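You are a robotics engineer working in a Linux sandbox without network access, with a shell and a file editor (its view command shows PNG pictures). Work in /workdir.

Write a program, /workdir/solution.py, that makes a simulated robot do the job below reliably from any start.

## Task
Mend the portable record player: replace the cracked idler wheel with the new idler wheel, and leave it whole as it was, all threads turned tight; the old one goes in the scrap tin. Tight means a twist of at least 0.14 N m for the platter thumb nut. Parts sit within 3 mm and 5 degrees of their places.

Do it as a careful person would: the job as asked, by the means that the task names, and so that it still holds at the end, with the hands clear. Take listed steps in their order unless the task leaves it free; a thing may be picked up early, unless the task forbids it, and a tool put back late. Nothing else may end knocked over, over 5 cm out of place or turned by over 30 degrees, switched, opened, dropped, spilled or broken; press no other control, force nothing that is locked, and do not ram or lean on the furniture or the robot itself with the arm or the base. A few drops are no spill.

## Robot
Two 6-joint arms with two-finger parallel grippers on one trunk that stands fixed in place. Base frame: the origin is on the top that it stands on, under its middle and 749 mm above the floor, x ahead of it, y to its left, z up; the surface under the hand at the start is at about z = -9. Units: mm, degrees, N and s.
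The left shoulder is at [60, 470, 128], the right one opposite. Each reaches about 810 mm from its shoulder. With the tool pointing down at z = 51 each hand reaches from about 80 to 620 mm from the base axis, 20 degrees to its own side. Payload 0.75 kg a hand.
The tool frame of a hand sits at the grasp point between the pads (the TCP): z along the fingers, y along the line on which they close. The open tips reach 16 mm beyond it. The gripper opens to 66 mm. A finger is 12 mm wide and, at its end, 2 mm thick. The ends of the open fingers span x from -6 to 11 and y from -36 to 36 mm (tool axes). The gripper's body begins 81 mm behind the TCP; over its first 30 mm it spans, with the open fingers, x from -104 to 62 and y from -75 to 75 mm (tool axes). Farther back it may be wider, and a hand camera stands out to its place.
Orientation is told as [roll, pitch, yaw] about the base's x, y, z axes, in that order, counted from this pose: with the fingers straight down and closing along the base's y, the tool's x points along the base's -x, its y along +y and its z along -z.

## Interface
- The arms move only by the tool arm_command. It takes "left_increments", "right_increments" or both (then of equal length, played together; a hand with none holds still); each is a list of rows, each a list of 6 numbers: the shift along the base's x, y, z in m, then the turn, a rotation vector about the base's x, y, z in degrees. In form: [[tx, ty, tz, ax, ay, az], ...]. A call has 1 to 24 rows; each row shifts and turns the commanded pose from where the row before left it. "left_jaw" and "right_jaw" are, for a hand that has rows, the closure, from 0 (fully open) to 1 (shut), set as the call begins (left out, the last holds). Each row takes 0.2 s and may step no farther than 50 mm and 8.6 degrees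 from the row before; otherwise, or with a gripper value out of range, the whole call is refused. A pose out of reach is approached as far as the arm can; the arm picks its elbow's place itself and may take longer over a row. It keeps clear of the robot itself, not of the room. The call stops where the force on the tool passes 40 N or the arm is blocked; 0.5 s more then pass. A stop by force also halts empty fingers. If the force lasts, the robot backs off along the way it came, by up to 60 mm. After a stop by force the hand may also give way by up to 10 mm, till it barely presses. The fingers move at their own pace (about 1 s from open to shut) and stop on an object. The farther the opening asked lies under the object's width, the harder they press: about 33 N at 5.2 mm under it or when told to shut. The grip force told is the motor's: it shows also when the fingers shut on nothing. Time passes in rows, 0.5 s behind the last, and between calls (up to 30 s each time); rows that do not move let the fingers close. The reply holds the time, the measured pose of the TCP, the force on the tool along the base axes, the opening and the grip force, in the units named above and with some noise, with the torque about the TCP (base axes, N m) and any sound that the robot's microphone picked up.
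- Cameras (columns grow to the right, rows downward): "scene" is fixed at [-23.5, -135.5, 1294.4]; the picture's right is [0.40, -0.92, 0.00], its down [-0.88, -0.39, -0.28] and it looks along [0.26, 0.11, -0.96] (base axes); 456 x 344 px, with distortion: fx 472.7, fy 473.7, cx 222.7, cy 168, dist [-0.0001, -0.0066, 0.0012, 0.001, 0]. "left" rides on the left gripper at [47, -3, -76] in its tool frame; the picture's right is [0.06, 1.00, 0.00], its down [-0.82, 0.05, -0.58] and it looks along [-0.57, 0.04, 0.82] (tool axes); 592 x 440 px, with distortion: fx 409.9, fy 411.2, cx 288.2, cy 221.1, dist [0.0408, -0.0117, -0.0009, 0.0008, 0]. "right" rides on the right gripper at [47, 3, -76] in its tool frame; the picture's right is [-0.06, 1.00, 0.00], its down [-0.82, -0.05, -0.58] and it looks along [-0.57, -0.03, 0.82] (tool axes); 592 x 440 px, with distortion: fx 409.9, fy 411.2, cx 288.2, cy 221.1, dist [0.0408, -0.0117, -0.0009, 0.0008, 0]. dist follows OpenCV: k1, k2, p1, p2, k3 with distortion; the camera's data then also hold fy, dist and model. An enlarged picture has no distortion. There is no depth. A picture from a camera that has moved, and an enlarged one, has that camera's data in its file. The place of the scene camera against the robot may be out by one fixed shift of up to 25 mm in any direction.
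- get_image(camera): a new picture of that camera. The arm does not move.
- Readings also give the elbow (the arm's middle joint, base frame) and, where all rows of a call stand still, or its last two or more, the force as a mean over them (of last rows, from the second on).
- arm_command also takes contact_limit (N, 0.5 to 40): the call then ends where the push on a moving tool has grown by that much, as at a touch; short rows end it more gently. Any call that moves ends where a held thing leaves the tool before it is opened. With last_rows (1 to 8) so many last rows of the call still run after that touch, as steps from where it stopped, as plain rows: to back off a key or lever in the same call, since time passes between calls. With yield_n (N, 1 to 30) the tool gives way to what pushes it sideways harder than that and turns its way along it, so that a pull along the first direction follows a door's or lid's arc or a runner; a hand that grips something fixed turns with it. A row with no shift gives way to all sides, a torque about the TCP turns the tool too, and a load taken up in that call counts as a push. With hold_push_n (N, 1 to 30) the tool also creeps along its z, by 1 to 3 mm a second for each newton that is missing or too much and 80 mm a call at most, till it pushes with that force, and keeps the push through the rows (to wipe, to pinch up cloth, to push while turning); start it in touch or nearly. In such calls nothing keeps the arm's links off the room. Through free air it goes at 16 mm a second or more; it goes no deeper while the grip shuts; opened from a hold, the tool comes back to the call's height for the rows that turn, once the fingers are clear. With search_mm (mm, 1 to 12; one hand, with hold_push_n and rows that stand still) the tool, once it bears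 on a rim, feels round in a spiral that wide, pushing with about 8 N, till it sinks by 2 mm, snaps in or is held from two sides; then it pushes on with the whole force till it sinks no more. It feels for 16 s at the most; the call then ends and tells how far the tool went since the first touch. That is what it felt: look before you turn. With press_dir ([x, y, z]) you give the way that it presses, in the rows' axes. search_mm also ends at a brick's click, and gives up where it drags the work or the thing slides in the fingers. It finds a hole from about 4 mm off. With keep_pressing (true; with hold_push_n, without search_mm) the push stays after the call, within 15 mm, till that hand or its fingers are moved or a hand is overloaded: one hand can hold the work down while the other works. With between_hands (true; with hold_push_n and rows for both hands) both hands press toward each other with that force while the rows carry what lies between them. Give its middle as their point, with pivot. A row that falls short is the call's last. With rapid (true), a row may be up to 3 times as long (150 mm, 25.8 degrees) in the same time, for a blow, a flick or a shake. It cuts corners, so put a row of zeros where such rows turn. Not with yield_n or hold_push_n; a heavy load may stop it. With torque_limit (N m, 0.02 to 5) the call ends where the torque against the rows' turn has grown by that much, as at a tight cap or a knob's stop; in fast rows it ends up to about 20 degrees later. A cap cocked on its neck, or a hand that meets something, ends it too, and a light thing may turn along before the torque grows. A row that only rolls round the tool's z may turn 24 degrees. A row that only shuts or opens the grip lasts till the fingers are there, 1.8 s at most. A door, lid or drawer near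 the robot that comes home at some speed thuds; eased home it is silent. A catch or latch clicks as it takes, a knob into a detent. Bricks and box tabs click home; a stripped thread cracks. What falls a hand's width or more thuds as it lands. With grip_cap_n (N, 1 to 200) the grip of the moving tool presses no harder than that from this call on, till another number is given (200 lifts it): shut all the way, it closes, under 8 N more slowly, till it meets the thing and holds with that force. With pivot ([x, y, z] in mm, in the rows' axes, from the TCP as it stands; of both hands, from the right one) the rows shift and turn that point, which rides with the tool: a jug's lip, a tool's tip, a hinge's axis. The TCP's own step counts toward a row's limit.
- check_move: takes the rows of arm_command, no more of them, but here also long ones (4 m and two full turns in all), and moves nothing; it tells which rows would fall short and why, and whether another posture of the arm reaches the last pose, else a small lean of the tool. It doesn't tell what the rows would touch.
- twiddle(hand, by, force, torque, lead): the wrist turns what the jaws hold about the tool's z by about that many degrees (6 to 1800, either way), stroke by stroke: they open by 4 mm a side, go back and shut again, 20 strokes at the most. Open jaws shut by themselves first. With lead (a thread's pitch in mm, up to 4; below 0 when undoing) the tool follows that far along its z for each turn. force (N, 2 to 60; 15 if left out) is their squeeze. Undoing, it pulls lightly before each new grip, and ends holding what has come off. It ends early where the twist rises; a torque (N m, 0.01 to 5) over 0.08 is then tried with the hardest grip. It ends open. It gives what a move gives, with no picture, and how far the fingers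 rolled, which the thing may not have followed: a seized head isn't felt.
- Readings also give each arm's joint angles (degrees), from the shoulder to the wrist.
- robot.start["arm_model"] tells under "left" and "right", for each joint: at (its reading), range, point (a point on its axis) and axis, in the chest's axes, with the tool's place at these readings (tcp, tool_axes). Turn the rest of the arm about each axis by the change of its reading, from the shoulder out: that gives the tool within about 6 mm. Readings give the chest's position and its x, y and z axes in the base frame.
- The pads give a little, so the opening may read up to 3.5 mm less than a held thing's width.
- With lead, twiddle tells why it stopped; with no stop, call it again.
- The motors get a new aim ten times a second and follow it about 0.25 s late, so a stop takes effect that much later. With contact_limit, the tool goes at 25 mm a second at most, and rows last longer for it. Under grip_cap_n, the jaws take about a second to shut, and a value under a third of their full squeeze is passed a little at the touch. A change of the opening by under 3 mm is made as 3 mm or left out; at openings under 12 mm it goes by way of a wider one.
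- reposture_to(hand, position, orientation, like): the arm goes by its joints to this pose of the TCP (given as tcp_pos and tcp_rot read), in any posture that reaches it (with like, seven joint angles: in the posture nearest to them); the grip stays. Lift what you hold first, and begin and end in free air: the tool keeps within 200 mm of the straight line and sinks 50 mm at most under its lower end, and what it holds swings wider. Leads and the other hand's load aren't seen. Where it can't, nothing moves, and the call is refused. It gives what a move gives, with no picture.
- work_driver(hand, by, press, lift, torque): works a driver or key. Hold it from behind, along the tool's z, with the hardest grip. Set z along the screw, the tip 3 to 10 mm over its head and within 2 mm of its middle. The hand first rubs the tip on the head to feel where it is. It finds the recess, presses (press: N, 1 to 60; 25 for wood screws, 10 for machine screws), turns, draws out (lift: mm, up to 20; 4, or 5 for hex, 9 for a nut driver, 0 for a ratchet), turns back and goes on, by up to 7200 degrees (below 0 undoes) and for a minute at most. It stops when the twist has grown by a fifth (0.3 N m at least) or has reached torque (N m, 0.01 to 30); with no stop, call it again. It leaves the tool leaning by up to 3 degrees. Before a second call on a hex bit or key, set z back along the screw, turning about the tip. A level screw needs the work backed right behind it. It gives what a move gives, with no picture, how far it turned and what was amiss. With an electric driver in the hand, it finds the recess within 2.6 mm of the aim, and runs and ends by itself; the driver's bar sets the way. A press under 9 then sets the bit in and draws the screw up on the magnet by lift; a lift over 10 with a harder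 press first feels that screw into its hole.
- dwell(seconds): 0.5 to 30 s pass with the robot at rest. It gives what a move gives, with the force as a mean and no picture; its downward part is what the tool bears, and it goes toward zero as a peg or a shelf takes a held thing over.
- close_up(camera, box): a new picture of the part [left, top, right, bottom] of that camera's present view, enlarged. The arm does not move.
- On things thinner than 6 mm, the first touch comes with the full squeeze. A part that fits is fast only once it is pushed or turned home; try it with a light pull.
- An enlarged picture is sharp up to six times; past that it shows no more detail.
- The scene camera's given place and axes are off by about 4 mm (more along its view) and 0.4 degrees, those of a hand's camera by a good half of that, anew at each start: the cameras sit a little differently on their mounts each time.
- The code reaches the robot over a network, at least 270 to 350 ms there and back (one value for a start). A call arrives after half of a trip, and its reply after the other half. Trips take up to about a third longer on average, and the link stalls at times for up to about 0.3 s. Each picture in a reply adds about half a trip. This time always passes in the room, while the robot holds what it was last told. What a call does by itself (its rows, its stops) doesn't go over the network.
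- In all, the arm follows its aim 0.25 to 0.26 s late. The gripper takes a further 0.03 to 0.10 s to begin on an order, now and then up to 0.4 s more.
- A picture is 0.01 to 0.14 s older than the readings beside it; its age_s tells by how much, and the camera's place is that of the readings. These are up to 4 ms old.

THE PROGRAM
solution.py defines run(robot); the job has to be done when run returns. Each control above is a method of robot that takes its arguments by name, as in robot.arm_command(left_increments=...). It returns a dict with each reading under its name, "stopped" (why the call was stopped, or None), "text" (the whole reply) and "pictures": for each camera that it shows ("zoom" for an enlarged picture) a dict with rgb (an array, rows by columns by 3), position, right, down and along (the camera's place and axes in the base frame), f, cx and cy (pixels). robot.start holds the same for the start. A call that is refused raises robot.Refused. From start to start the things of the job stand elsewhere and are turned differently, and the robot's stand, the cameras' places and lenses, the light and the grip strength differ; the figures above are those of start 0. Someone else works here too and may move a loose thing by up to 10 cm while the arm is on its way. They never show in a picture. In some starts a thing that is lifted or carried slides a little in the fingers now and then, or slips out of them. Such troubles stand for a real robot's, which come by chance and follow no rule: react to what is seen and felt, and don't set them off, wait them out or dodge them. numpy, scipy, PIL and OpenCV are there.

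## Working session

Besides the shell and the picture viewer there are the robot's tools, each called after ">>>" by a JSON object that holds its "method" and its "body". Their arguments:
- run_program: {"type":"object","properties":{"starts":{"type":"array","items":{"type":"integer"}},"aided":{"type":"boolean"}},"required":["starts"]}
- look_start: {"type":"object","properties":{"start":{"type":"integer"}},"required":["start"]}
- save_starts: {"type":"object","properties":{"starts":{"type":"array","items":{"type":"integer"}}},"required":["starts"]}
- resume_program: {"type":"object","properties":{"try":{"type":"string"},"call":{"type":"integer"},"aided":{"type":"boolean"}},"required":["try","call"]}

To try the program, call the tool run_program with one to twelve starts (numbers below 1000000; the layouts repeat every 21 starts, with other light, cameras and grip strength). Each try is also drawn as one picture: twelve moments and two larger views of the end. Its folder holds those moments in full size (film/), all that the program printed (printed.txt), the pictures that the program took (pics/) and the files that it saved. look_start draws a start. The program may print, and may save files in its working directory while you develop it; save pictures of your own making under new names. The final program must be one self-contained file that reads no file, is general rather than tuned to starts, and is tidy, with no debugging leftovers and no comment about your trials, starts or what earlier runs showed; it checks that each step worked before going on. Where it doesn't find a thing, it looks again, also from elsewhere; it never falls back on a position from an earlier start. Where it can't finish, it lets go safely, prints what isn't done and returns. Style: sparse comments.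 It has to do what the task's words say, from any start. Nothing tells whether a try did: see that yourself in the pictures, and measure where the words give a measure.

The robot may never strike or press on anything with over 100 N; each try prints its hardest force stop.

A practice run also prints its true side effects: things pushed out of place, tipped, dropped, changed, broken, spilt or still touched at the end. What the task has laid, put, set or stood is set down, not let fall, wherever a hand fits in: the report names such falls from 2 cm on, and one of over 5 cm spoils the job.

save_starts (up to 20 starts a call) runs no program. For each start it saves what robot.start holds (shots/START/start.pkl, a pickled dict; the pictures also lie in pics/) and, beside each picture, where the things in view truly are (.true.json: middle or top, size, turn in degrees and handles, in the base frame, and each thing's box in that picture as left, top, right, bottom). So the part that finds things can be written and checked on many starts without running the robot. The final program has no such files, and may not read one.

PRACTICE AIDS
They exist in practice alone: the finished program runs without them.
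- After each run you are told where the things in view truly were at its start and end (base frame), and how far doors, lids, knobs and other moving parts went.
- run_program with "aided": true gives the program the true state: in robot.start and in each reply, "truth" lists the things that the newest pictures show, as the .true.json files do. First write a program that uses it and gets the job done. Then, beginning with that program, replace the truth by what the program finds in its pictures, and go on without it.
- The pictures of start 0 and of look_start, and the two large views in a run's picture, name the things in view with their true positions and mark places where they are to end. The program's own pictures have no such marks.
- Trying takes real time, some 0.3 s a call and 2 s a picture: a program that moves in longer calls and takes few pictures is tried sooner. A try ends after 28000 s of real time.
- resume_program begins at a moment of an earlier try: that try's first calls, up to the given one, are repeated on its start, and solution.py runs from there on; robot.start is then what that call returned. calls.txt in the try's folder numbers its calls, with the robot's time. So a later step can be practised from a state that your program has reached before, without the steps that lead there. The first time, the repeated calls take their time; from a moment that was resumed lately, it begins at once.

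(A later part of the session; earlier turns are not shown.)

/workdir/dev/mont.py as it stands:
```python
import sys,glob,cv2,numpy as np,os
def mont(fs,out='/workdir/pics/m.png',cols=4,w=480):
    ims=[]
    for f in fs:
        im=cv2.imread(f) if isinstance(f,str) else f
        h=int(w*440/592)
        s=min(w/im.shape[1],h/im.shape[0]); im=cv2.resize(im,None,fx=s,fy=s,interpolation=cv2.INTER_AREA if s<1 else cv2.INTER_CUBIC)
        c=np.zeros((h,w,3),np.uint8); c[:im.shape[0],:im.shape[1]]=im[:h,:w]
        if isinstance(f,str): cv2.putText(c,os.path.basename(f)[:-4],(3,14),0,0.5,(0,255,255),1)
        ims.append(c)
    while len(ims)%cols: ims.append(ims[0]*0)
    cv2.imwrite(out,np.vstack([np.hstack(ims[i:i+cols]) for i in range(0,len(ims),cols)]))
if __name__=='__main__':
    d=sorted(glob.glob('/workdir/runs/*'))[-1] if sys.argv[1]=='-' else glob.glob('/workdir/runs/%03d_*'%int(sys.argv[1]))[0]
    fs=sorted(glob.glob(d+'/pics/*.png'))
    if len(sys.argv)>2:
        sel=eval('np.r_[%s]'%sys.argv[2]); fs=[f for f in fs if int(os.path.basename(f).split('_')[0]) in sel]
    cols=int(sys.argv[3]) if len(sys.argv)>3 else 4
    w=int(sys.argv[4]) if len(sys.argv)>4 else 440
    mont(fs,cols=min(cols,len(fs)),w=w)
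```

```bash
cd /workdir && cat src/50_hands.py
```

```text
# ---------------------------------------------------------------- looking

class Looker:
    """Moves the hand cameras about to find the things."""

    def __init__(self, robot):
        self.robot = robot
        self.arms = [Arm(robot, side) for side in ("left", "right")]
        self.scene = Scene()
        self.held = self.hold = None

    def nearest(self, point):
        return min(self.arms, key=lambda arm: apart(arm.shoulder, point))

    def use(self, arm):
        """Sends the other arm home."""
        for other in self.arms:
            if other is not arm and np.linalg.norm(other.tcp - other.home[:3, 3]) > 30:
                self.arm = other
                self.travel(other.home)
        self.arm = arm

    def travel(self, goal):
        """Goes to the goal, over whatever stands in the way."""
        arm, scene = self.arm, self.scene
        goal = arm.within_reach(goal, goal[:3, 3])
        body = hand(arm.reading("opening"))
        if self.held:
            body = np.vstack([body, apply(self.hold, self.held.outline())])
        cruise = -np.inf
        for q in arm.way_to(goal, 15.0) if scene.player is not None else ():
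            T = arm.forward(q + arm.offset)[0]
            points = apply(T, body)
            room = min(scene.clearance(points, 12.0, self.held), points[:, 2].min() - scene.level - 12)
            if room < 9:
                cruise = max(cruise, T[2, 3] + 13 - room)
        for T in (arm.pose, goal):
            if T[2, 3] < cruise - 2:
                arm.move(shifted(T, UP * (cruise - T[2, 3])))
        arm.move(goal)

    def look(self):
        view = self.arm.look()
        if self.held:
            radius = self.held.radius + 3
            view.hide(apply(self.arm.pose @ self.hold, np.vstack([ring(radius), ring(radius, self.held.height)])))
        return view

    def look_at(self, point, distance, swing=0.0, lean=0.0, sight=24.0):
        """Takes a picture with the point that far beyond the TCP, sight degrees off the tool's axis."""
        arm = self.arm
        if not self.held and arm.reading("opening") < OPEN - 3:
            arm.jaws(OPEN)
        R = aim(arm.bearing(point) + swing, lean)
        eye = arm.mount[:3, 3]
        target = np.array([eye[0] - (distance - eye[2]) * np.tan(np.radians(sight)), 0, distance])
        self.travel(arm.within_reach(pose(point - R @ target, R), point, REACH - 20))
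        return self.look()

    def overviews(self, around):
        """Pictures from high up, first of the given place and then of the whole table."""
        places = sorted(grid([230, 400], range(-400, 401, 160), [0]), key=lambda place: apart(place, around))
        for place, swing in [(around, 0), (around, 60), *zip(places, itertools.cycle((-20, 20)))]:
            self.use(self.nearest(place))
            yield self.look_at(self.scene.ground(np.array(place, float)), 190, swing, sight=30.0)

    def locate(self, part, arm=None):
        """Finds the part and confirms it from close by."""
        def confirmed():
            self.use(arm if arm and apart(arm.shoulder, part.place) < 660 else self.nearest(part.place))
            return self.scene.spot(part, self.look_at(part.place, 55 + part.radius))

        if part.T is not None and confirmed():
            return
        for view in self.overviews(self.beside_player() if part.T is None else part.place):
            if self.scene.spot(part, view) and confirmed():
                return
        raise Trouble(f"the {part.name} was not found")

    def beside_player(self):
        return apply(self.scene.player, [CASE[1, 0] + 140, 0, 0])

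    def locate_tin(self):
        scene = self.scene
        for view in self.overviews(self.beside_player() if scene.tin is None else scene.tin[:3, 3]):
            share = scene.spot_tin(view)
            if share > 0.85 or share > 0.25 and scene.spot_tin(self.look_at(scene.tin[:3, 3], 170)) > 0.6:
                return
        raise Trouble("the scrap tin was not found")

    def locate_works(self, arm):
        """Places the open player as this arm sees it, and gives the picture."""
        self.use(arm)
        for distance, swing in ((70, 0), (90, 40), (90, -40), (160, 0)):
            middle = apply(self.scene.player, CAPSTAN * [0.5, 0.5, 1] + UP * 10)
            view = self.look_at(middle, distance, swing, sight=27.0)
            if self.scene.spot_works(view):
                return view
        raise Trouble("the spindle was not found")

    def find_platter(self):
        """Finds the platter roughly, before the arms are calibrated."""
        def views():
            for arm in self.arms:
                yield arm.look()
            for x, y in ((350, 50), (350, -150), (350, 250), (250, 0), (450, 0), (350, -350)):
                self.use(self.nearest([x, y]))
                yield self.look_at(np.array([x, y, SEAT]), 170)

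        for view in views():
            T = mounted_platter(view)
            if T is not None:
                return T[:3, 3]
        raise Trouble("the record player was not found")

    def survey(self):
        """Calibrates both arms on the platter and places the player."""
        centre = self.find_platter()
        sightings, tips, views = {}, {}, []
        for arm in sorted(self.arms, key=lambda arm: -apart(arm.shoulder, centre)):
            self.use(arm)
            sightings[arm], taken = [], []
            far = apart(arm.shoulder, centre) > 600
            for distance, swing, lean in ((165, 0, 0), (110, 70, 8), (120, 0, 22), (110, -70, 8), (75, 0, 0)):
                view = self.look_at(centre + UP * 16, distance if taken else 165, swing / (1 + far), lean, 28.0)
                T = mounted_platter(view, centre)
                if T is not None:
                    sightings[arm].append((arm.q, inverse(view.T) @ T))
                    taken.append(view)
                    views.append((arm, arm.q, view))
                    centre = calibrate(sightings, tips, centre)
            if len(taken) < 4:
                raise Trouble("the platter was lost from sight")
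            view = copy.deepcopy(view)
            view.layers, view.T = np.max([each.layers for each in taken], 0), arm.mount
            view.free[:] = 1
            T, share = fit(view, Fingertips(arm.reading("opening")), pose(), 3.0, 4.0)
            if share > 0.6:
                tips[arm] = apply(inverse(arm.mount) @ T, [0, 0, TIP])
        centre = calibrate(sightings, tips, centre)
        for arm, q, view in views:
            view.T = arm.forward(q + arm.offset)[0] @ arm.mount
        self.scene.platter.T = pose(centre)
        self.scene.spot_case([view for _, _, view in views], centre)
        self.scene.nut.T = pose(self.scene.on_spindle(NUT_SEAT))


# ---------------------------------------------------------------- handling

class Handler(Looker):
    """Takes and sets down parts with whichever arm suits."""

    def __init__(self, robot):
        super().__init__(robot)
        self.lean = 0.0
        self.bench = None

    def stance(self, arm, part, T, lean):
        """The cost and the tool axes of the best way to hold the part at T with this lean."""
        best = np.inf, aim(arm.bearing(T[:3, 3]), lean)
        for swing in range(-90, 91, 15):
            R = tipping(T[:3, 2]) @ aim(arm.bearing(T[:3, 3]) + swing, lean)
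            grasp = part.grasp(T, R)
            stretch = arm.stretch(shifted(grasp, UP * (part.pinch + 30)))
            cost = 0.05 * abs(swing) + 0.4 * max(0, stretch - REACH + 35)
            if stretch < REACH - 2 and cost < best[0]:
                points = apply(grasp, hand(part.width + GAPE))
                for margin, penalty in ((2, 300), (5, 30), (9, 8), (13, 3)):
                    cost += penalty * (self.scene.clearance(points, margin, part) < -4)
                best = min(best, (cost, R), key=lambda option: option[0])
        return best

    def plan(self, part, place):
        """The cost, the arm and the lean of the best way to carry the part to the place."""
        return min(((lean + self.stance(arm, part, part.T, lean)[0] + self.stance(arm, part, pose(place), lean)[0], arm, lean)
                    for arm in self.arms for lean in range(0, 36, 5)), key=lambda option: option[0])

    def deck_spot(self, part, arms):
        """A free place on the deck, clear of the platter, that the arms reach well."""
        scene = self.scene
        low, high = CASE + np.array([[1], [-1]]) * (part.radius + 18)
        spots = apply(scene.player, grid(np.arange(low[0], high[0], 5), np.arange(low[1], high[1], 5), [DECK]))
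        spots = spots[~near(spots, scene.on_spindle(0), scene.platter.radius + part.radius + 10)]
        for spot in sorted(spots, key=lambda spot: max(apart(arm.shoulder, spot) for arm in arms)):
            if scene.clearance(spot + part.outline(), 16.0, part) > -1:
                return spot
        raise Trouble(f"there is no room for the {part.name}")

    def find_bench(self):
        """Picks a bare place for the platter beside the player."""
        scene, platter = self.scene, self.scene.platter
        edge = CASE[0, 0] - platter.radius - 18
        spots = apply(scene.player, grid(edge - np.arange(0, 60, 10), np.arange(-120, 121, 10), [0]))
        self.use(self.nearest(spots.mean(0)))
        views = [self.look_at(spots.mean(0), 210, swing, sight=30.0) for swing in (-30, 30)]
        points = spots[:, None] + platter.outline() * 1.2
        seen = sum(view.sees(points) * 1 for view in views)
        bare = sum(view.sees(points) * view.beige(points) * 1 for view in views)
        taken = np.where(seen, 1 - bare / np.maximum(seen, 1), 0.2).mean(1)
        if taken.min() > 0.35:
            raise Trouble("there is no room for the platter")
        self.bench = spots[np.argmin(taken + np.linalg.norm(spots - platter.place, axis=1) / 400)]

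    def reach_for(self, part, R):
        """Puts the open fingers round the part."""
        arm = self.arm
        hover = shifted(part.grasp(part.T, R), UP * 30)
        self.travel(hover)
        arm.jaws(part.width + GAPE)
        before = part.place
        if not self.scene.spot(part, self.look()) or apart(before, part.place) > 12:
            raise Trouble(f"the {part.name} is no longer where it was")
        point = part.grasp(part.T, R)[:3, 3]
        arm.settle(point + UP * 20, 1.5)
        if arm.lower(point + UP * 3, 4.5) > 3.5:
            raise Trouble(f"the fingers met something above the {part.name}")
        if arm.lower(point) > 0.7:
            arm.relax()
        else:
            arm.settle(point, 0.5 if part is self.scene.nut else 1.0)

    def grip(self, part, force=200):
        if all(abs(self.arm.jaws(0, force) - part.width) > 2.8 for _ in range(2)):
            raise Trouble(f"the fingers missed the {part.name}")

    def see_hold(self, height, slant):
        """Measures how the held part sits in the fingers."""
        arm, part = self.arm, self.held
        T, share = fit(arm.look(), part.shape, arm.pose @ self.hold, 5.0, height, slant)
        if share < 0.5:
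            raise Trouble(f"the {part.name} does not sit well in the fingers")
        self.hold = inverse(arm.pose) @ T

    def pick(self, part, arm, lean):
        self.use(arm)
        self.reach_for(part, self.stance(arm, part, part.T, lean)[1])
        self.grip(part)
        self.held, self.hold, self.lean = part, inverse(arm.pose) @ part.T, lean
        self.see_hold(0.2, 0.5)
        arm.load = part.load
        arm.rise(16 + 1.6 * part.pinch)

    def carrying(self, place, R):
        """The tool's pose, near the axes R, that holds the part level at the place."""
        R = tipping(R @ self.hold[:3, 2]).T @ R
        return pose(place - R @ self.hold[:3, 3], R)

    def hover(self, place, R=None):
        """Brings the held part level over the place and checks how it is held."""
        if R is None:
            R = self.stance(self.arm, self.held, pose(self.scene.ground(place, self.held)), self.lean)[1]
        self.travel(self.carrying(place + UP * 15, R))
        self.see_hold(3.0, 4.0)
        self.arm.move(self.carrying(place + UP * 8, R), step=8.0)

    def sink(self, place, entry=0.0, slack=3.0):
        """Lowers the held part from entry above the place till it bears; gives its height over the place."""
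        arm = self.arm
        point = place - arm.pose[:3, :3] @ self.hold[:3, 3]
        if arm.tcp[2] < point[2] + entry + 3:
            arm.rise(point[2] + entry + 7 - arm.tcp[2])
        if entry:
            arm.settle(point + UP * (entry + 3), 0.4)
        left = arm.lower(point - UP * (slack + 0.7)) - slack - 0.7
        arm.relax()
        if left < -slack:
            raise Trouble(f"nothing bore the {self.held.name}")
        return left

    def release(self):
        arm, part = self.arm, self.held
        part.T, self.held, arm.load = arm.pose @ self.hold, None, 0.0
        arm.jaws(part.width + GAPE - 3)
        arm.rise(30)

    def set_down(self, place):
        self.hover(place)
        if self.sink(place, slack=13.0) > 6:
            raise Trouble(f"something lies under the {self.held.name}")
        self.release()

    def set_aside(self):
        self.set_down(self.bench if self.held is self.scene.platter else self.deck_spot(self.held, [self.arm]))

    def slip_on(self, place, entry, step):
        """Slips the held part over a pin, feeling round for it if need be."""
        self.hover(place + UP * max(entry, self.scene.heights(place, self.held) - place[2]))
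        for offset in search_pattern(step):
            if self.sink(place + offset, entry, 4.0) < 3:
                return self.release()
            self.arm.rise(7)
            self.see_hold(3.0, 4.0)
        raise Trouble(f"the {self.held.name} did not go on")

    def prepare(self, part, place):
        """Finds the part and gives an arm and a lean that carry it to the place.

        Where no arm reaches both well, one first sets it on the deck for the other.
        """
        self.locate(part, self.plan(part, place)[1])
        cost, arm, lean = self.plan(part, place)
        if cost > 45 and part is not self.scene.platter and self.nearest(part.place) is not self.nearest(place):
            spot = self.deck_spot(part, self.arms)
            if apart(spot, part.place) > 20:
                self.pick(part, *self.plan(part, spot)[1:])
                self.set_down(spot)
                cost, arm, lean = self.plan(part, place)
        if cost == np.inf:
            raise Trouble(f"the {part.name} is out of reach")
        return arm, lean

    def recover(self):
        """Gets the hand free and empty after a step has failed."""
        arm, part = self.arm, self.held
        arm.relax()
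        if part and arm.jaws(0) > part.width / 2:
            arm.rise(12)
            return self.set_aside()
        if part:
            part.T = pose(self.scene.ground(arm.tcp, part))
        self.held, arm.load = None, 0.0
        if arm.reading("grip_force") > 3:
            arm.jaws(min(arm.reading("opening") + GAPE - 3, OPEN))
        arm.rise(30)


def search_pattern(step):
    return np.vstack([np.zeros(3), ring(step, count=6)[[0, 2, 4, 1, 3, 5]]])
```

```bash
cd /workdir && cat src/60_job.py src/90_run.py; ls dev runs | head -120; cat dev/mk.sh dev/ed.py dev/sum.sh
```

```text
# ---------------------------------------------------------------- the job

STROKE = 150.0
TIGHT = 0.14


class Repair(Handler):
    """The steps of the job. Each starts from what it sees, so it can be tried again."""

    def find_spares(self):
        self.locate(self.scene.new)
        self.locate_tin()

    def regrip_nut(self, angle, force=200):
        """Takes the nut on the spindle anew, with the wrist rolled to the angle."""
        arm, nut = self.arm, self.scene.nut
        if arm.reading("opening") < nut.width + GAPE / 2:
            arm.relax()
            arm.jaws(nut.width + GAPE - 3)
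        arm.roll_to(angle)
        point = np.r_[nut.place[:2], self.scene.level + NUT_SEAT + 5.5 + TIP]
        for _ in range(3):
            if apart(arm.tcp, point) > 1.6 or abs(arm.tcp[2] - point[2]) > 2.2:
                arm.move(pose(point + UP * 10, tipping(-arm.pose[:3, 2]).T @ arm.pose[:3, :3]), step=8.0)
                arm.lower(point + UP * 0.5, 3.0)
        self.grip(nut, force)

    def unscrew(self):
        nut = self.scene.nut
        self.use(self.nearest(nut.place))
        arm = self.arm
        self.reach_for(nut, aim(arm.bearing(nut.place)))
        for stroke in range(16):
            self.regrip_nut(-STROKE)
            arm.roll_to(STROKE, 15.0)
            hold = inverse(arm.pose) @ pose(np.r_[arm.tcp[:2], self.scene.level + THREAD_START])
            if arm.tug(0.5 + 0.06 * stroke):
                self.held, self.hold, self.lean = nut, hold, 0.0
                return arm.rise(14)
        raise Trouble("the thumb nut did not come off")

    def take_nut_off(self):
        scene, nut = self.scene, self.scene.nut
        self.locate(nut)
        if apart(nut.place, scene.on_spindle(0)) < 6:
            self.unscrew()
            self.set_aside()
        self.clear_nut_away()

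    def clear_nut_away(self):
        scene, nut = self.scene, self.scene.nut
        self.locate(nut)
        if apart(nut.place, scene.on_spindle(0)) < scene.platter.radius + nut.radius + 4:
            spot = self.deck_spot(nut, [self.nearest(nut.place)])
            self.pick(nut, *self.plan(nut, spot)[1:])
            self.set_down(spot)

    def take_platter_off(self):
        scene, platter = self.scene, self.scene.platter
        arm, lean = self.prepare(platter, self.bench)
        if platter.place[2] > scene.level + 10:
            self.pick(platter, arm, lean)
            self.set_down(self.bench)

    def find_old_wheel(self):
        scene, old = self.scene, self.scene.old
        self.locate_works(self.nearest(scene.on_spindle(0)))
        old.T = pose(apply(scene.player, POST))
        self.locate(old, self.arm)
        seen = apply(inverse(scene.player), old.place)
        if apart(seen, POST) < 5:
            scene.post = np.r_[seen[:2], SEAT]

    def old_wheel_is_scrapped(self):
        seen = apply(inverse(self.scene.tin), self.scene.old.place)
        return within(TIN, seen, -14) and seen[2] < TIN_RIM - 8

    def scrap_old_wheel(self):
        scene, old = self.scene, self.scene.old
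        if scene.tin is None:
            self.locate_tin()
        arm, lean = self.prepare(old, scene.tin[:3, 3] + UP * TIN_FLOOR)
        if not self.old_wheel_is_scrapped():
            self.pick(old, arm, lean)
            self.hover(scene.tin[:3, 3] + UP * TIN_RIM)
            if not scene.tin_is_there(self.look()) or self.sink(scene.tin[:3, 3] + UP * TIN_FLOOR, slack=13.0) > 8:
                scene.tin = None
                raise Trouble("the scrap tin is no longer where it was")
            self.release()
            self.locate(old)
        self.locate_tin()
        if not self.old_wheel_is_scrapped():
            raise Trouble("the cracked wheel is not in the tin")

    def new_wheel_is_on(self):
        new = self.scene.new
        return np.linalg.norm(new.place - apply(self.scene.player, self.scene.post)) < 2.2 and tilt(new.T) < 4

    def fit_new_wheel(self):
        scene, new = self.scene, self.scene.new
        arm, lean = self.prepare(new, apply(scene.player, scene.post))
        self.locate_works(arm)
        if not self.new_wheel_is_on():
            self.pick(new, arm, lean)
            away = unit((scene.post - CAPSTAN) * [1, 1, 0])
            self.slip_on(apply(scene.player, scene.post + 0.4 * away), 10.0, 1.1)
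            self.locate(new, arm)
            self.locate_works(arm)
        if not self.new_wheel_is_on():
            raise Trouble("the new wheel does not sit on its post")

    def platter_is_on(self):
        platter = self.scene.platter
        return np.linalg.norm(platter.place - self.scene.on_spindle(SEAT)) < 2.5 and tilt(platter.T) < 3

    def put_platter_back(self):
        scene, platter = self.scene, self.scene.platter
        self.clear_nut_away()
        arm, lean = self.prepare(platter, scene.on_spindle(SEAT))
        if not self.platter_is_on():
            if apart(platter.place, scene.on_spindle(0)) > 150:
                self.locate_works(arm)
            self.pick(platter, arm, lean)
            self.slip_on(scene.on_spindle(SEAT), 29.0, 2.0)
            self.locate(platter, arm)
        if not self.platter_is_on():
            raise Trouble("the platter does not sit on its spindle")

    def start_nut(self):
        """Sets the held nut on the spindle and turns it till the thread holds it."""
        arm, scene, nut = self.arm, self.scene, self.scene.nut
        place = scene.on_spindle(THREAD_START)
        for offset in search_pattern(1.3):
            self.hover(scene.on_spindle(SPINDLE_TOP), aim(arm.bearing(place) + STROKE - 10))
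            if self.sink(place + offset, SPINDLE_TOP - THREAD_START, 4.0) < 2.5:
                arm.roll_to(-STROKE, 15.0)
                if not arm.tug(0.9):
                    nut.T, self.held = pose(place), None
                    return
            arm.rise(12)
        raise Trouble("the thumb nut did not take the thread")

    def run_nut_down(self):
        """Turns the nut with a light grip till it resists."""
        for _ in range(14):
            self.regrip_nut(STROKE, 13)
            try:
                self.arm.roll_to(-STROKE, 13.0, torque_limit=0.08)
            except Stopped:
                return
        raise Trouble("the thumb nut turns without end")

    def tighten_nut(self):
        """Twists the nut well past tight, less the wrist's friction, and tells whether it held."""
        arm = self.arm
        arm.jaws(self.scene.nut.width + GAPE - 3)
        arm.roll_to(40)
        friction = np.mean([arm.twist(angle) for angle in (38, 36, 34, 32)])
        self.regrip_nut(30)
        angle, twists = arm.roll, [0.0]
        while angle > -30:
            angle -= 1.0 if twists[-1] > TIGHT / 2 else 2.0
            twists.append(arm.twist(angle) - friction)
            if twists[-1] > 1.7 * TIGHT or min(twists[-12:]) > 1.15 * TIGHT:
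                return True
        return False

    def put_nut_back(self):
        scene, nut = self.scene, self.scene.nut
        spindle = scene.on_spindle(NUT_SEAT)
        arm = self.nearest(spindle)
        self.locate(nut, arm)
        if self.stance(arm, nut, nut.T, 0)[0] > 200:
            spot = self.deck_spot(nut, self.arms)
            self.pick(nut, *self.plan(nut, spot)[1:])
            self.set_down(spot)
        self.locate(scene.platter, arm)
        if apart(scene.platter.place, spindle) > 1.5:
            scene.player[:2, 3] = scene.platter.place[:2]
        if apart(nut.place, spindle) > 6:
            self.pick(nut, arm, 0)
            self.start_nut()
        else:
            self.reach_for(nut, aim(arm.bearing(spindle)))
        for _ in range(10):
            self.run_nut_down()
            if self.tighten_nut():
                break
        else:
            raise Trouble("the thumb nut did not get tight")
        arm.relax()
        arm.jaws(nut.width + GAPE)
        arm.rise(30)
        view = self.look_at(spindle, 60, sight=40.0)
        nut.T = pose(scene.on_spindle(NUT_SEAT))
        if not (scene.spot(scene.platter, view) and scene.spot(nut, view)) or apart(nut.place, scene.platter.place) > 2:
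            raise Trouble("the thumb nut is not down on the platter")

    def attempt(self, step, tries=6):
        for failures in range(tries + 1):
            try:
                if failures:
                    self.recover()
                if failures < tries:
                    step()
                    return True
            except Trouble as trouble:
                print(f"Trouble: {trouble}.")
        return False

    def withdraw(self):
        for arm in self.arms:
            self.use(arm)

    def steps(self):
        return [(self.survey, "find the record player"),
                (self.find_bench, "find room for the platter"),
                (self.find_spares, "find the new wheel and the scrap tin"),
                (self.take_nut_off, "take the thumb nut off"),
                (self.take_platter_off, "lift the platter off"),
                (self.find_old_wheel, "find the cracked wheel"),
                (self.scrap_old_wheel, "put the cracked wheel in the scrap tin"),
                (self.fit_new_wheel, "fit the new wheel"),
                (self.put_platter_back, "put the platter back"),
                (self.put_nut_back, "screw the thumb nut on tight")]


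def run(robot):
    repair = Repair(robot)
    steps = repair.steps()
    while steps and repair.attempt(steps[0][0]):
        steps.pop(0)
    repair.attempt(repair.withdraw)
    if steps:
        print("Not done: " + "; ".join(words for _, words in steps) + ".")
    else:
        print("The idler wheel is replaced and the thumb nut is tight.")
dev:
a1.py
a2.pkl
a2.py
a3.py
a4.py
a5.py
a6.py
a7.py
a8.py
arm.py
b1.py
b2.py
b3.py
b4.py
b5.py
base.py
e1.py
e2.py
e3.py
e4.py
e5.py
ed.py
h.py
meas.py
mk.sh
mont.py
sum.sh
tools.py
tr.py
vis.py
x1.py
x2.py
x3.py
x4.py
x5.py
x6.py
x7.py
x8.py

runs:
002_start1
003_start13
004_start0
005_start0
006_start10
006_start3
007_start0
008_start0
009_start0
010_start0
011_start0
012_start0
013_start0
014_start0
015_start0
016_start0
017_start0
019_start1
019_start19
019_start2
019_start4
019_start8
019_start9
020_start0
020_start9
021_start1
021_start10
021_start11
021_start16
021_start18
021_start19
021_start2
021_start3
021_start4
021_start6
021_start7
021_start8
022_start1
cd /workdir; cat src/[0-8]*.py dev/tools.py dev/$1.py > solution.py; python3 -m py_compile solution.py; rm -rf __pycache__
def sub(p,*pairs):
    p='/workdir/'+p; s=open(p).read()
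    for a,b in pairs:
        assert s.count(a)==1,(p,a,s.count(a)); s=s.replace(a,b)
    open(p,'w').write(s)
def between(p,a,b,new):
    p='/workdir/'+p; s=open(p).read(); i=s.index(a); j=s.index(b,i); open(p,'w').write(s[:i]+new+s[j:])
G,V,A,S,H,J='src/10_geom.py src/20_vision.py src/30_arm.py src/40_scene.py src/50_hands.py src/60_job.py'.split()
#!/bin/sh
# usage: sum.sh RUNGLOB  : troubles, stops and bad sinks
for d in /workdir/runs/$1; do echo "## $(basename $d)"; awk '/^=====/{h=$0;next} /^< TROUBLE|^  !!.*(stopped|sound|left the)|^Traceback|Error/{if($0!~/torque grew/){if(h)print h;h="";print}} /^< sink/{if($3>2.5||$3<-2.5){if(h)print h;h="";printf "< sink %.1f\n",$3}}' $d/o.txt | cut -c1-170 | uniq -c | cut -c6-; done
```

```bash
cd /workdir && cat dev/x7.py dev/tools.py dev/h.py dev/tr.py; ls shots; ls runs/021_start1 | head -40; df -h . | tail -1
```

```text
def _trace(cls,names):
    for n in names:
        def mk(n,f):
            def g(s,*a,**k):
                A=[getattr(x,'name',None) or getattr(x,'side',None) or (np.round(x,1) if np.ndim(x)<2 else 'R') for x in a]
                dbg('>',n,*A)
                if n=='recover': s.arm.look()
                try: r=f(s,*a,**k)
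                except Trouble as e: dbg('< TROUBLE',n,e); raise
                if n in('sink','tug','tighten_nut','prepare'): dbg('<',n,r if n!='prepare' else (r[0].side,r[1]))
                if n=='locate': t=s.robot.truth.get(NAMES[a[0].name],{}); dbg('  located',a[0].name,(a[0].place-UP*s.scene.level).round(1),'tilt %.1f'%tilt(a[0].T),'true',t.get('centre'),t.get('tilt'))
                if n=='see_hold': dbg('< hold',s.held.name,s.hold[:3,3].round(1),np.degrees(s.hold[:2,2]).round(1),'lean',s.lean,'true tilt',s.robot.truth.get(NAMES[s.held.name],{}).get('tilt'))
                return r
            return g
        setattr(cls,n,mk(n,getattr(cls,n)))
NAMES={'platter':'turntable platter','thumb nut':'platter thumb nut','cracked wheel':'cracked idler wheel','new wheel':'new idler wheel'}
_trace(Repair,'locate locate_tin locate_works pick see_hold sink release set_down prepare recover start_nut tighten_nut unscrew'.split()); _trace(Arm,['tug'])
RESUME=None
def run(robot):
    robot=Log(robot); first=0
    if RESUME: w=back(robot,RESUME); first=int(RESUME.split('/k')[1])
    else: w=Repair(robot)
    try:
        for i,(step,words) in list(enumerate(w.steps()))[first:]:
            keep('k%d'%i,w); dbg('=====',words)
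            if not w.attempt(step,3): print('FAILED',words); break
        else: print('DONE')
        w.attempt(w.withdraw)
    except Exception: dbg(traceback.format_exc()); raise

# ---- dev tools
import pickle, builtins, time, traceback
np.set_printoptions(precision=2,suppress=True,linewidth=220)
def dbg(*a): builtins.print(*a,file=open('o.txt','a'))
class Log:
    def __init__(s,robot): s.n=0; s.said=set(); s.r=robot; s.start=robot.start; s.Refused=robot.Refused; s.truth={t['name']:t for t in robot.start.get('truth',[])}
    def __getattr__(s,n):
        def f(**k):
            r=getattr(s.r,n)(**k); s.n+=1
            for p in r.get('pictures',{}).values(): s.rgb=np.asarray(p['rgb'])
            s.truth.update({t['name']:t for t in r.get('truth',[])})
            x=' / '.join(l for l in r['text'].split('\n') if not l.startswith(('left_','right_','chest','t:','left joints','right joints')))[:400]
            key=''.join(c for c in x if c.isalpha())
            if r.get('stopped') or key not in s.said or 'sound' in x: s.said.add(key); dbg('  !!',s.n,x)
            return r
        return f
def show(s,tag,G=None):
    e='' if G is None else 'err %s %s'%((s.tcp-G[:3,3]).round(1),np.degrees(turn_of(s.pose[:3,:3]@G[:3,:3].T)).round(1))
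    dbg(s.robot.n,s.side[0],tag,s.reply['t'],s.tcp.round(1),e,'qe',np.degrees(s.command-s.q),s.reading('ft_force'),s.reading('ft_torque')[2],s.reading('opening'),s.reading('grip_force'))
def _wrap():
    mv,sd,lk=Arm.move,Arm.send,Arm.look
    def move(s,G,*a,**k):
        s._G=G
        try: return mv(s,G,*a,**k)
        finally: s._G=None
    def send(s,c,**k):
        
        try: sd(s,c,**k)
        finally:
            pickle.dump((s.robot.n,s.side,s.q,s.command,s.reading('ft_force'),s.load,s.reading('grip_force'),len(c)),open('q.pkl','ab'))
            show(s,'%d'%len(c),getattr(s,'_G',None))
    def look(s,*a,**k):
        v=lk(s,*a,**k); v.tool=s.pose; v.side=s.side; v.n=s.robot.n; v.opening=s.reading('opening'); v.truth=dict(s.robot.truth)
        d=dict(v.__dict__); d['rgb']=s.robot.rgb; d.pop('layers'); d['free']=d['free'].astype(np.uint8); d['q']=s.q
        pickle.dump(d,open('views.pkl','ab')); dbg(s.robot.n,'look',s.side); return v
    Arm.move,Arm.send,Arm.look=move,send,look
_wrap()
import sys,types
def _reg():
    m=types.ModuleType(Arm.__module__); m.__dict__.update(globals()); sys.modules[Arm.__module__]=m
def keep(name,job):
    _reg()
    class P(pickle.Pickler):
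        def persistent_id(s,o): return 'robot' if o is job.robot else None
    P(open(name+'.pkl','wb')).dump(job); dbg('KEEP',name,job.robot.n)
def back(robot,path):
    _reg()
    class U(pickle.Unpickler):
        def persistent_load(s,o): return robot
    return U(open('/workdir/runs/'+path+'.pkl','rb')).load()
_fit=fit
def fit(view,shape,T,*a,**k):
    U,s=_fit(view,shape,T,*a,**k); n=[k for k,v in globals().items() if v is shape]
    dbg('     fit',n[0][:-6] if n else 'tips',U[:3,3].round(1),'d',(U-T)[:3,3].round(1),'tilt %.1f share %.2f'%(tilt(U),s)); return U,s
import pickle,glob,os,sys
sys.path.insert(0,'/workdir/dev')
from mont import mont
for f in sorted(glob.glob('/workdir/src/[0-8]*.py')): exec(compile(open(f).read(),f,'exec'))
np.set_printoptions(precision=2,suppress=True,linewidth=200)
def load(d):
    f=open(glob.glob('/workdir/runs/'+d)[0]+'/log.pkl','rb'); o=[]
    while 1:
        try: o.append(pickle.load(f))
        except Exception: return o
def draw(v,items,k=2):
    im=cv2.resize(np.clip(v.rgb*(0.6+0.4*v.free[...,None])+[0,0,40]*(1-v.free[...,None]),0,255).astype(np.uint8)[:,:,::-1],None,fx=k,fy=k,interpolation=cv2.INTER_CUBIC)
    for sh,T in items:
        P=sh if isinstance(sh,np.ndarray) else sh.edges(apply(inverse(T),v.T[:3,3]))[:,:3]
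        for p in v.pixels(apply(T,P)): cv2.circle(im,tuple(np.clip(((p+.5)*k-.5)*16,-1e6,1e6).astype(int)),20,(0,255,0),-1,cv2.LINE_AA,4)
    return im
def views(d):
    f=open(sorted(glob.glob('/workdir/runs/'+d))[-1]+'/views.pkl','rb'); o=[]
    while 1:
        try: x=pickle.load(f)
        except Exception: return o
        v=View(dict(rgb=x['rgb'],f=1,cx=0,cy=0,right=[1,0,0],down=[0,1,0],along=[0,0,1],position=[0,0,0]))
        v.raw=x.pop('rgb'); v.__dict__.update(x); v.free=v.free.astype(np.float32); o.append(v)
def crop(v,items,p,half,k=4):
    im=draw(v,items,k); u=(v.pixels(np.array(p,float))*k).astype(int); h=int(half*v.scale(np.array(p,float))*k)
    return cv2.getRectSubPix(im,(int(2.69*h),2*h),(float(u[0]),float(u[1])))
def job(path):
    import types
    class U(pickle.Unpickler):
        def persistent_load(s,o): return None
        def find_class(s,m,n): return globals()[n] if n in globals() and not m.startswith(('numpy','scipy')) else super().find_class(m,n)
    return U(open('/workdir/runs/'+path+'.pkl','rb')).load()
def qs(d):
    f=open('/workdir/runs/'+d+'/q.pkl','rb'); o=[]
    while 1:
        try: o.append(pickle.load(f))
        except Exception: return o
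import json,glob,sys,pickle
for n in map(int,sys.argv[1:]):
    th={}
    for f in glob.glob('/workdir/shots/%d/pics/*.true.json'%n):
        for t in json.load(open(f))['things']: th[t['name']]=t
    def g(k):
        t=th.get(k); return '-' if t is None else '%s %d'%([int(x) for x in t['centre']],t['yaw'])
    s=pickle.load(open('/workdir/shots/%d/start.pkl'%n,'rb'))
    print(n,'P',g('turntable platter'),'W',g('new idler wheel'),'T',g('scrap tin'),'B',g('record player project board'),s['left_tcp_pos'],s['right_tcp_pos'])
0
1
10
11
12
13
14
15
16
17
18
19
2
22
29
3
31
4
43
5
52
6
64
7
8
9
calls.txt
film
film.png
k0.pkl
k1.pkl
k2.pkl
k3.pkl
k4.pkl
k5.pkl
k6.pkl
o.txt
pics
printed.txt
q.pkl
solution.py
views.pkl
/dev/vda        252G  3.4G   78G   5% /
```

```bash
cd /workdir && sh dev/sum.sh '021_*'
```

```text
## 021_start1
 1 ===== take the thumb nut off
 1   !! 103 stops so far: 1, the hardest at 40 N / stopped in row 2 (left hand): the force on the tool passed its limit at 40 N (the readings are from after the stop); the c
 1 < TROUBLE tug the left hand was stopped: stopped in row 2 (left hand): the force on the tool passed its limit at 40 N (the readings are from after the stop); the commande
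 1 < TROUBLE unscrew the left hand was stopped: stopped in row 2 (left hand): the force on the tool passed its limit at 40 N (the readings are from after the stop); the comm
 1   !! 127 stops so far: 2, the hardest at 40 N / stopped in row 2 (left hand): the force on the tool passed its limit at 40 N (the readings are from after the stop); the c
 1 < TROUBLE tug the left hand was stopped: stopped in row 2 (left hand): the force on the tool passed its limit at 40 N (the readings are from after the stop); the commande
 1 < TROUBLE unscrew the left hand was stopped: stopped in row 2 (left hand): the force on the tool passed its limit at 40 N (the readings are from after the stop); the comm
 1 ===== put the cracked wheel in the scrap tin
 1 < sink 4.0
 1   !! 342 the left upper arm leant on something, up to 85 N / hardest press of base, trunk or arm so far: 84 N / stops so far: 3, the hardest at 40 N / stopped in row 8 (l
 1 < TROUBLE locate_tin the left hand was stopped: stopped in row 8 (left hand): the arm was blocked (upper arm on something outside); the commanded pose is now the measured
 2 < TROUBLE pick the cracked wheel is no longer where it was
## 021_start10
 1 ===== put the cracked wheel in the scrap tin
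 1 < sink 3.1
 1 ===== screw the thumb nut on tight
 1 < sink 2.7
 1   !! 388 stops so far: 1, the hardest at 40 N / stopped in row 2 (right hand): the force on the tool passed its limit at 40 N (the readings are from after the stop); the 
 1 < TROUBLE tug the right hand was stopped: stopped in row 2 (right hand): the force on the tool passed its limit at 40 N (the readings are from after the stop); the comman
 1 < TROUBLE start_nut the right hand was stopped: stopped in row 2 (right hand): the force on the tool passed its limit at 40 N (the readings are from after the stop); the 
 1   !! 395 stops so far: 2, the hardest at 40 N / stopped in row 5 (right hand): the force on the tool passed its limit at 40 N (the readings are from after the stop); the 
 1 < TROUBLE set_down the right hand was stopped: stopped in row 5 (right hand): the force on the tool passed its limit at 40 N (the readings are from after the stop); the c
 1 < TROUBLE recover the right hand was stopped: stopped in row 5 (right hand): the force on the tool passed its limit at 40 N (the readings are from after the stop); the co
 1   !! 402 stops so far: 3, the hardest at 40 N / stopped in row 5 (right hand): the force on the tool passed its limit at 40 N (the readings are from after the stop); the 
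 1 < TROUBLE set_down the right hand was stopped: stopped in row 5 (right hand): the force on the tool passed its limit at 40 N (the readings are from after the stop); the c
 1 < TROUBLE recover the right hand was stopped: stopped in row 5 (right hand): the force on the tool passed its limit at 40 N (the readings are from after the stop); the co
 1   !! 408 stops so far: 4, the hardest at 40 N / stopped in row 2 (right hand): the force on the tool passed its limit at 40 N (the readings are from after the stop); the 
 1 < TROUBLE set_down the right hand was stopped: stopped in row 2 (right hand): the force on the tool passed its limit at 40 N (the readings are from after the stop); the c
 1 < TROUBLE recover the right hand was stopped: stopped in row 2 (right hand): the force on the tool passed its limit at 40 N (the readings are from after the stop); the co
 1   !! 410 stops so far: 5, the hardest at 40 N / stopped in row 2 (right hand): the force on the tool passed its limit at 40 N (the readings are from after the stop); the 
 1   !! 416 stops so far: 6, the hardest at 40 N / stopped in row 2 (right hand): the force on the tool passed its limit at 40 N (the readings are from after the stop); the 
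 1 < TROUBLE set_down the right hand was stopped: stopped in row 2 (right hand): the force on the tool passed its limit at 40 N (the readings are from after the stop); the c
 1 < TROUBLE recover the right hand was stopped: stopped in row 2 (right hand): the force on the tool passed its limit at 40 N (the readings are from after the stop); the co
 1   !! 422 stops so far: 7, the hardest at 40 N / stopped in row 1 (right hand): the force on the tool passed its limit at 40 N (the readings are from after the stop); the 
 1 < TROUBLE set_down the right hand was stopped: stopped in row 1 (right hand): the force on the tool passed its limit at 40 N (the readings are from after the stop); the c
 1 < TROUBLE recover the right hand was stopped: stopped in row 1 (right hand): the force on the tool passed its limit at 40 N (the readings are from after the stop); the co
 1   !! 429 stops so far: 8, the hardest at 40 N / stopped in row 5 (right hand): the force on the tool passed its limit at 40 N (the readings are from after the stop); the 
 1 < TROUBLE set_down the right hand was stopped: stopped in row 5 (right hand): the force on the tool passed its limit at 40 N (the readings are from after the stop); the c
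 1 < TROUBLE recover the right hand was stopped: stopped in row 5 (right hand): the force on the tool passed its limit at 40 N (the readings are from after the stop); the co
 1   !! 436 stops so far: 9, the hardest at 40 N / stopped in row 5 (right hand): the force on the tool passed its limit at 40 N (the readings are from after the stop); the 
 1 < TROUBLE set_down the right hand was stopped: stopped in row 5 (right hand): the force on the tool passed its limit at 40 N (the readings are from after the stop); the c
 1 < TROUBLE recover the right hand was stopped: stopped in row 5 (right hand): the force on the tool passed its limit at 40 N (the readings are from after the stop); the co
 1   !! 443 stops so far: 10, the hardest at 40 N / stopped in row 5 (right hand): the force on the tool passed its limit at 40 N (the readings are from after the stop); the
 1 < TROUBLE set_down the right hand was stopped: stopped in row 5 (right hand): the force on the tool passed its limit at 40 N (the readings are from after the stop); the c
 1 < TROUBLE recover the right hand was stopped: stopped in row 5 (right hand): the force on the tool passed its limit at 40 N (the readings are from after the stop); the co
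 1   !! 450 stops so far: 11, the hardest at 40 N / stopped in row 4 (right hand): the force on the tool passed its limit at 40 N (the readings are from after the stop); the
 1 < TROUBLE set_down the right hand was stopped: stopped in row 4 (right hand): the force on the tool passed its limit at 40 N (the readings are from after the stop); the c
 1 < TROUBLE recover the right hand was stopped: stopped in row 4 (right hand): the force on the tool passed its limit at 40 N (the readings are from after the stop); the co
## 021_start11
 1 ===== find room for the platter
 1   !! 28 the left upper arm leant on something, up to 72 N / hardest press of base, trunk or arm so far: 71 N / stops so far: 1 / stopped in row 7 (left hand): the arm was
 1   !! 35 the left upper arm leant on something, up to 67 N / hardest press of base, trunk or arm so far: 71 N / stops so far: 2 / stopped in row 7 (left hand): the arm was
 1   !! 42 the left upper arm leant on something, up to 69 N / hardest press of base, trunk or arm so far: 71 N / stops so far: 3 / stopped in row 7 (left hand): the arm was
## 021_start16
 1 ===== put the cracked wheel in the scrap tin
 2 < TROUBLE locate the cracked wheel was not found
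 1 < TROUBLE prepare the cracked wheel was not found
 1 < TROUBLE locate the cracked wheel was not found
 1 < TROUBLE prepare the cracked wheel was not found
## 021_start18
 1 ===== put the cracked wheel in the scrap tin
 1   !! 270 the left upper arm leant on something, up to 127 N / hardest press of base, trunk or arm so far: 126 N / stops so far: 1 / stopped in row 10 (left hand): the arm
 1 < TROUBLE locate_tin the left hand was stopped: stopped in row 10 (left hand): the arm was blocked (upper arm on something outside); the commanded pose is now the measure
 1   !! 414 the left upper arm leant on something, up to 128 N / hardest press of base, trunk or arm so far: 127 N / stops so far: 2 / stopped in row 10 (left hand): the arm
 1 < TROUBLE locate_tin the left hand was stopped: stopped in row 10 (left hand): the arm was blocked (upper arm on something outside); the commanded pose is now the measure
## 021_start19
 1 ===== put the cracked wheel in the scrap tin
 1 < TROUBLE locate_tin the left hand was stopped: row 1 steps farther than a row can; nothing moved
 2 < TROUBLE pick the cracked wheel is no longer where it was
## 021_start2
 1 ===== take the thumb nut off
 1 < sink 2.6
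 1 ===== put the cracked wheel in the scrap tin
 1   !! 303 the left upper arm leant on something, up to 44 N / hardest press of base, trunk or arm so far: 39 N / stops so far: 1 / stopped in row 8 (left hand): the arm wa
 1 < TROUBLE locate the left hand was stopped: stopped in row 8 (left hand): the arm was blocked (upper arm on something outside); the commanded pose is now the measured one
 1   !! 344 the left upper arm leant on something, up to 45 N / hardest press of base, trunk or arm so far: 40 N / stops so far: 2 / stopped in row 8 (left hand): the arm wa
 1 < TROUBLE locate the left hand was stopped: stopped in row 8 (left hand): the arm was blocked (upper arm on something outside); the commanded pose is now the measured one
 1 < TROUBLE prepare the left hand was stopped: stopped in row 8 (left hand): the arm was blocked (upper arm on something outside); the commanded pose is now the measured on
 1   !! 387 the left upper arm leant on something, up to 43 N / hardest press of base, trunk or arm so far: 42 N / stops so far: 3 / stopped in row 8 (left hand): the arm wa
 1 < TROUBLE locate the left hand was stopped: stopped in row 8 (left hand): the arm was blocked (upper arm on something outside); the commanded pose is now the measured one
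 1 < TROUBLE prepare the left hand was stopped: stopped in row 8 (left hand): the arm was blocked (upper arm on something outside); the commanded pose is now the measured on
## 021_start3
 1 ===== put the cracked wheel in the scrap tin
 1 < sink 3.5
 1   !! 247 the left upper arm leant on something, up to 39 N / hardest press of base, trunk or arm so far: 38 N / stops so far: 1 / stopped in row 8 (left hand): the arm wa
 1 < TROUBLE locate the left hand was stopped: stopped in row 8 (left hand): the arm was blocked (upper arm on something outside); the commanded pose is now the measured one
 1   !! 286 the left upper arm leant on something, up to 38 N / hardest press of base, trunk or arm so far: 38 N / stops so far: 2 / stopped in row 8 (left hand): the arm wa
 1 < TROUBLE locate the left hand was stopped: stopped in row 8 (left hand): the arm was blocked (upper arm on something outside); the commanded pose is now the measured one
 1 < TROUBLE prepare the left hand was stopped: stopped in row 8 (left hand): the arm was blocked (upper arm on something outside); the commanded pose is now the measured on
 1   !! 329 the left upper arm leant on something, up to 115 N / hardest press of base, trunk or arm so far: 114 N / stops so far: 3 / stopped in row 10 (left hand): the arm
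 1 < TROUBLE locate the left hand was stopped: stopped in row 10 (left hand): the arm was blocked (upper arm on something outside); the commanded pose is now the measured on
 1 < TROUBLE prepare the left hand was stopped: stopped in row 10 (left hand): the arm was blocked (upper arm on something outside); the commanded pose is now the measured o
## 021_start4
 1 ===== fit the new wheel
 2 < sink 9.0
 1 < sink 8.7
 1 < sink 9.3
 1 ===== screw the thumb nut on tight
 2 < TROUBLE pick the thumb nut is no longer where it was
## 021_start6
 1 ===== put the cracked wheel in the scrap tin
 1   !! 280 the left upper arm leant on something, up to 53 N / hardest press of base, trunk or arm so far: 47 N / stops so far: 1 / stopped in row 8 (left hand): the arm wa
 1 < TROUBLE locate the left hand was stopped: stopped in row 8 (left hand): the arm was blocked (upper arm on something outside); the commanded pose is now the measured one
## 021_start7
 1 ===== put the cracked wheel in the scrap tin
 1   !! 283 the left upper arm leant on something, up to 63 N / hardest press of base, trunk or arm so far: 62 N / stops so far: 1 / stopped in row 8 (left hand): the arm wa
 1 < TROUBLE locate the left hand was stopped: stopped in row 8 (left hand): the arm was blocked (upper arm on something outside); the commanded pose is now the measured one
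 1   !! 324 the left upper arm leant on something, up to 59 N / hardest press of base, trunk or arm so far: 62 N / stops so far: 2 / stopped in row 8 (left hand): the arm wa
 1 < TROUBLE locate the left hand was stopped: stopped in row 8 (left hand): the arm was blocked (upper arm on something outside); the commanded pose is now the measured one
 1 < TROUBLE prepare the left hand was stopped: stopped in row 8 (left hand): the arm was blocked (upper arm on something outside); the commanded pose is now the measured on
 1   !! 365 the left upper arm leant on something, up to 66 N / hardest press of base, trunk or arm so far: 65 N / stops so far: 3 / stopped in row 8 (left hand): the arm wa
 1 < TROUBLE locate the left hand was stopped: stopped in row 8 (left hand): the arm was blocked (upper arm on something outside); the commanded pose is now the measured one
 1 < TROUBLE prepare the left hand was stopped: stopped in row 8 (left hand): the arm was blocked (upper arm on something outside); the commanded pose is now the measured on
## 021_start8
 1 ===== put the cracked wheel in the scrap tin
 3 < TROUBLE locate_tin the scrap tin was not found
```

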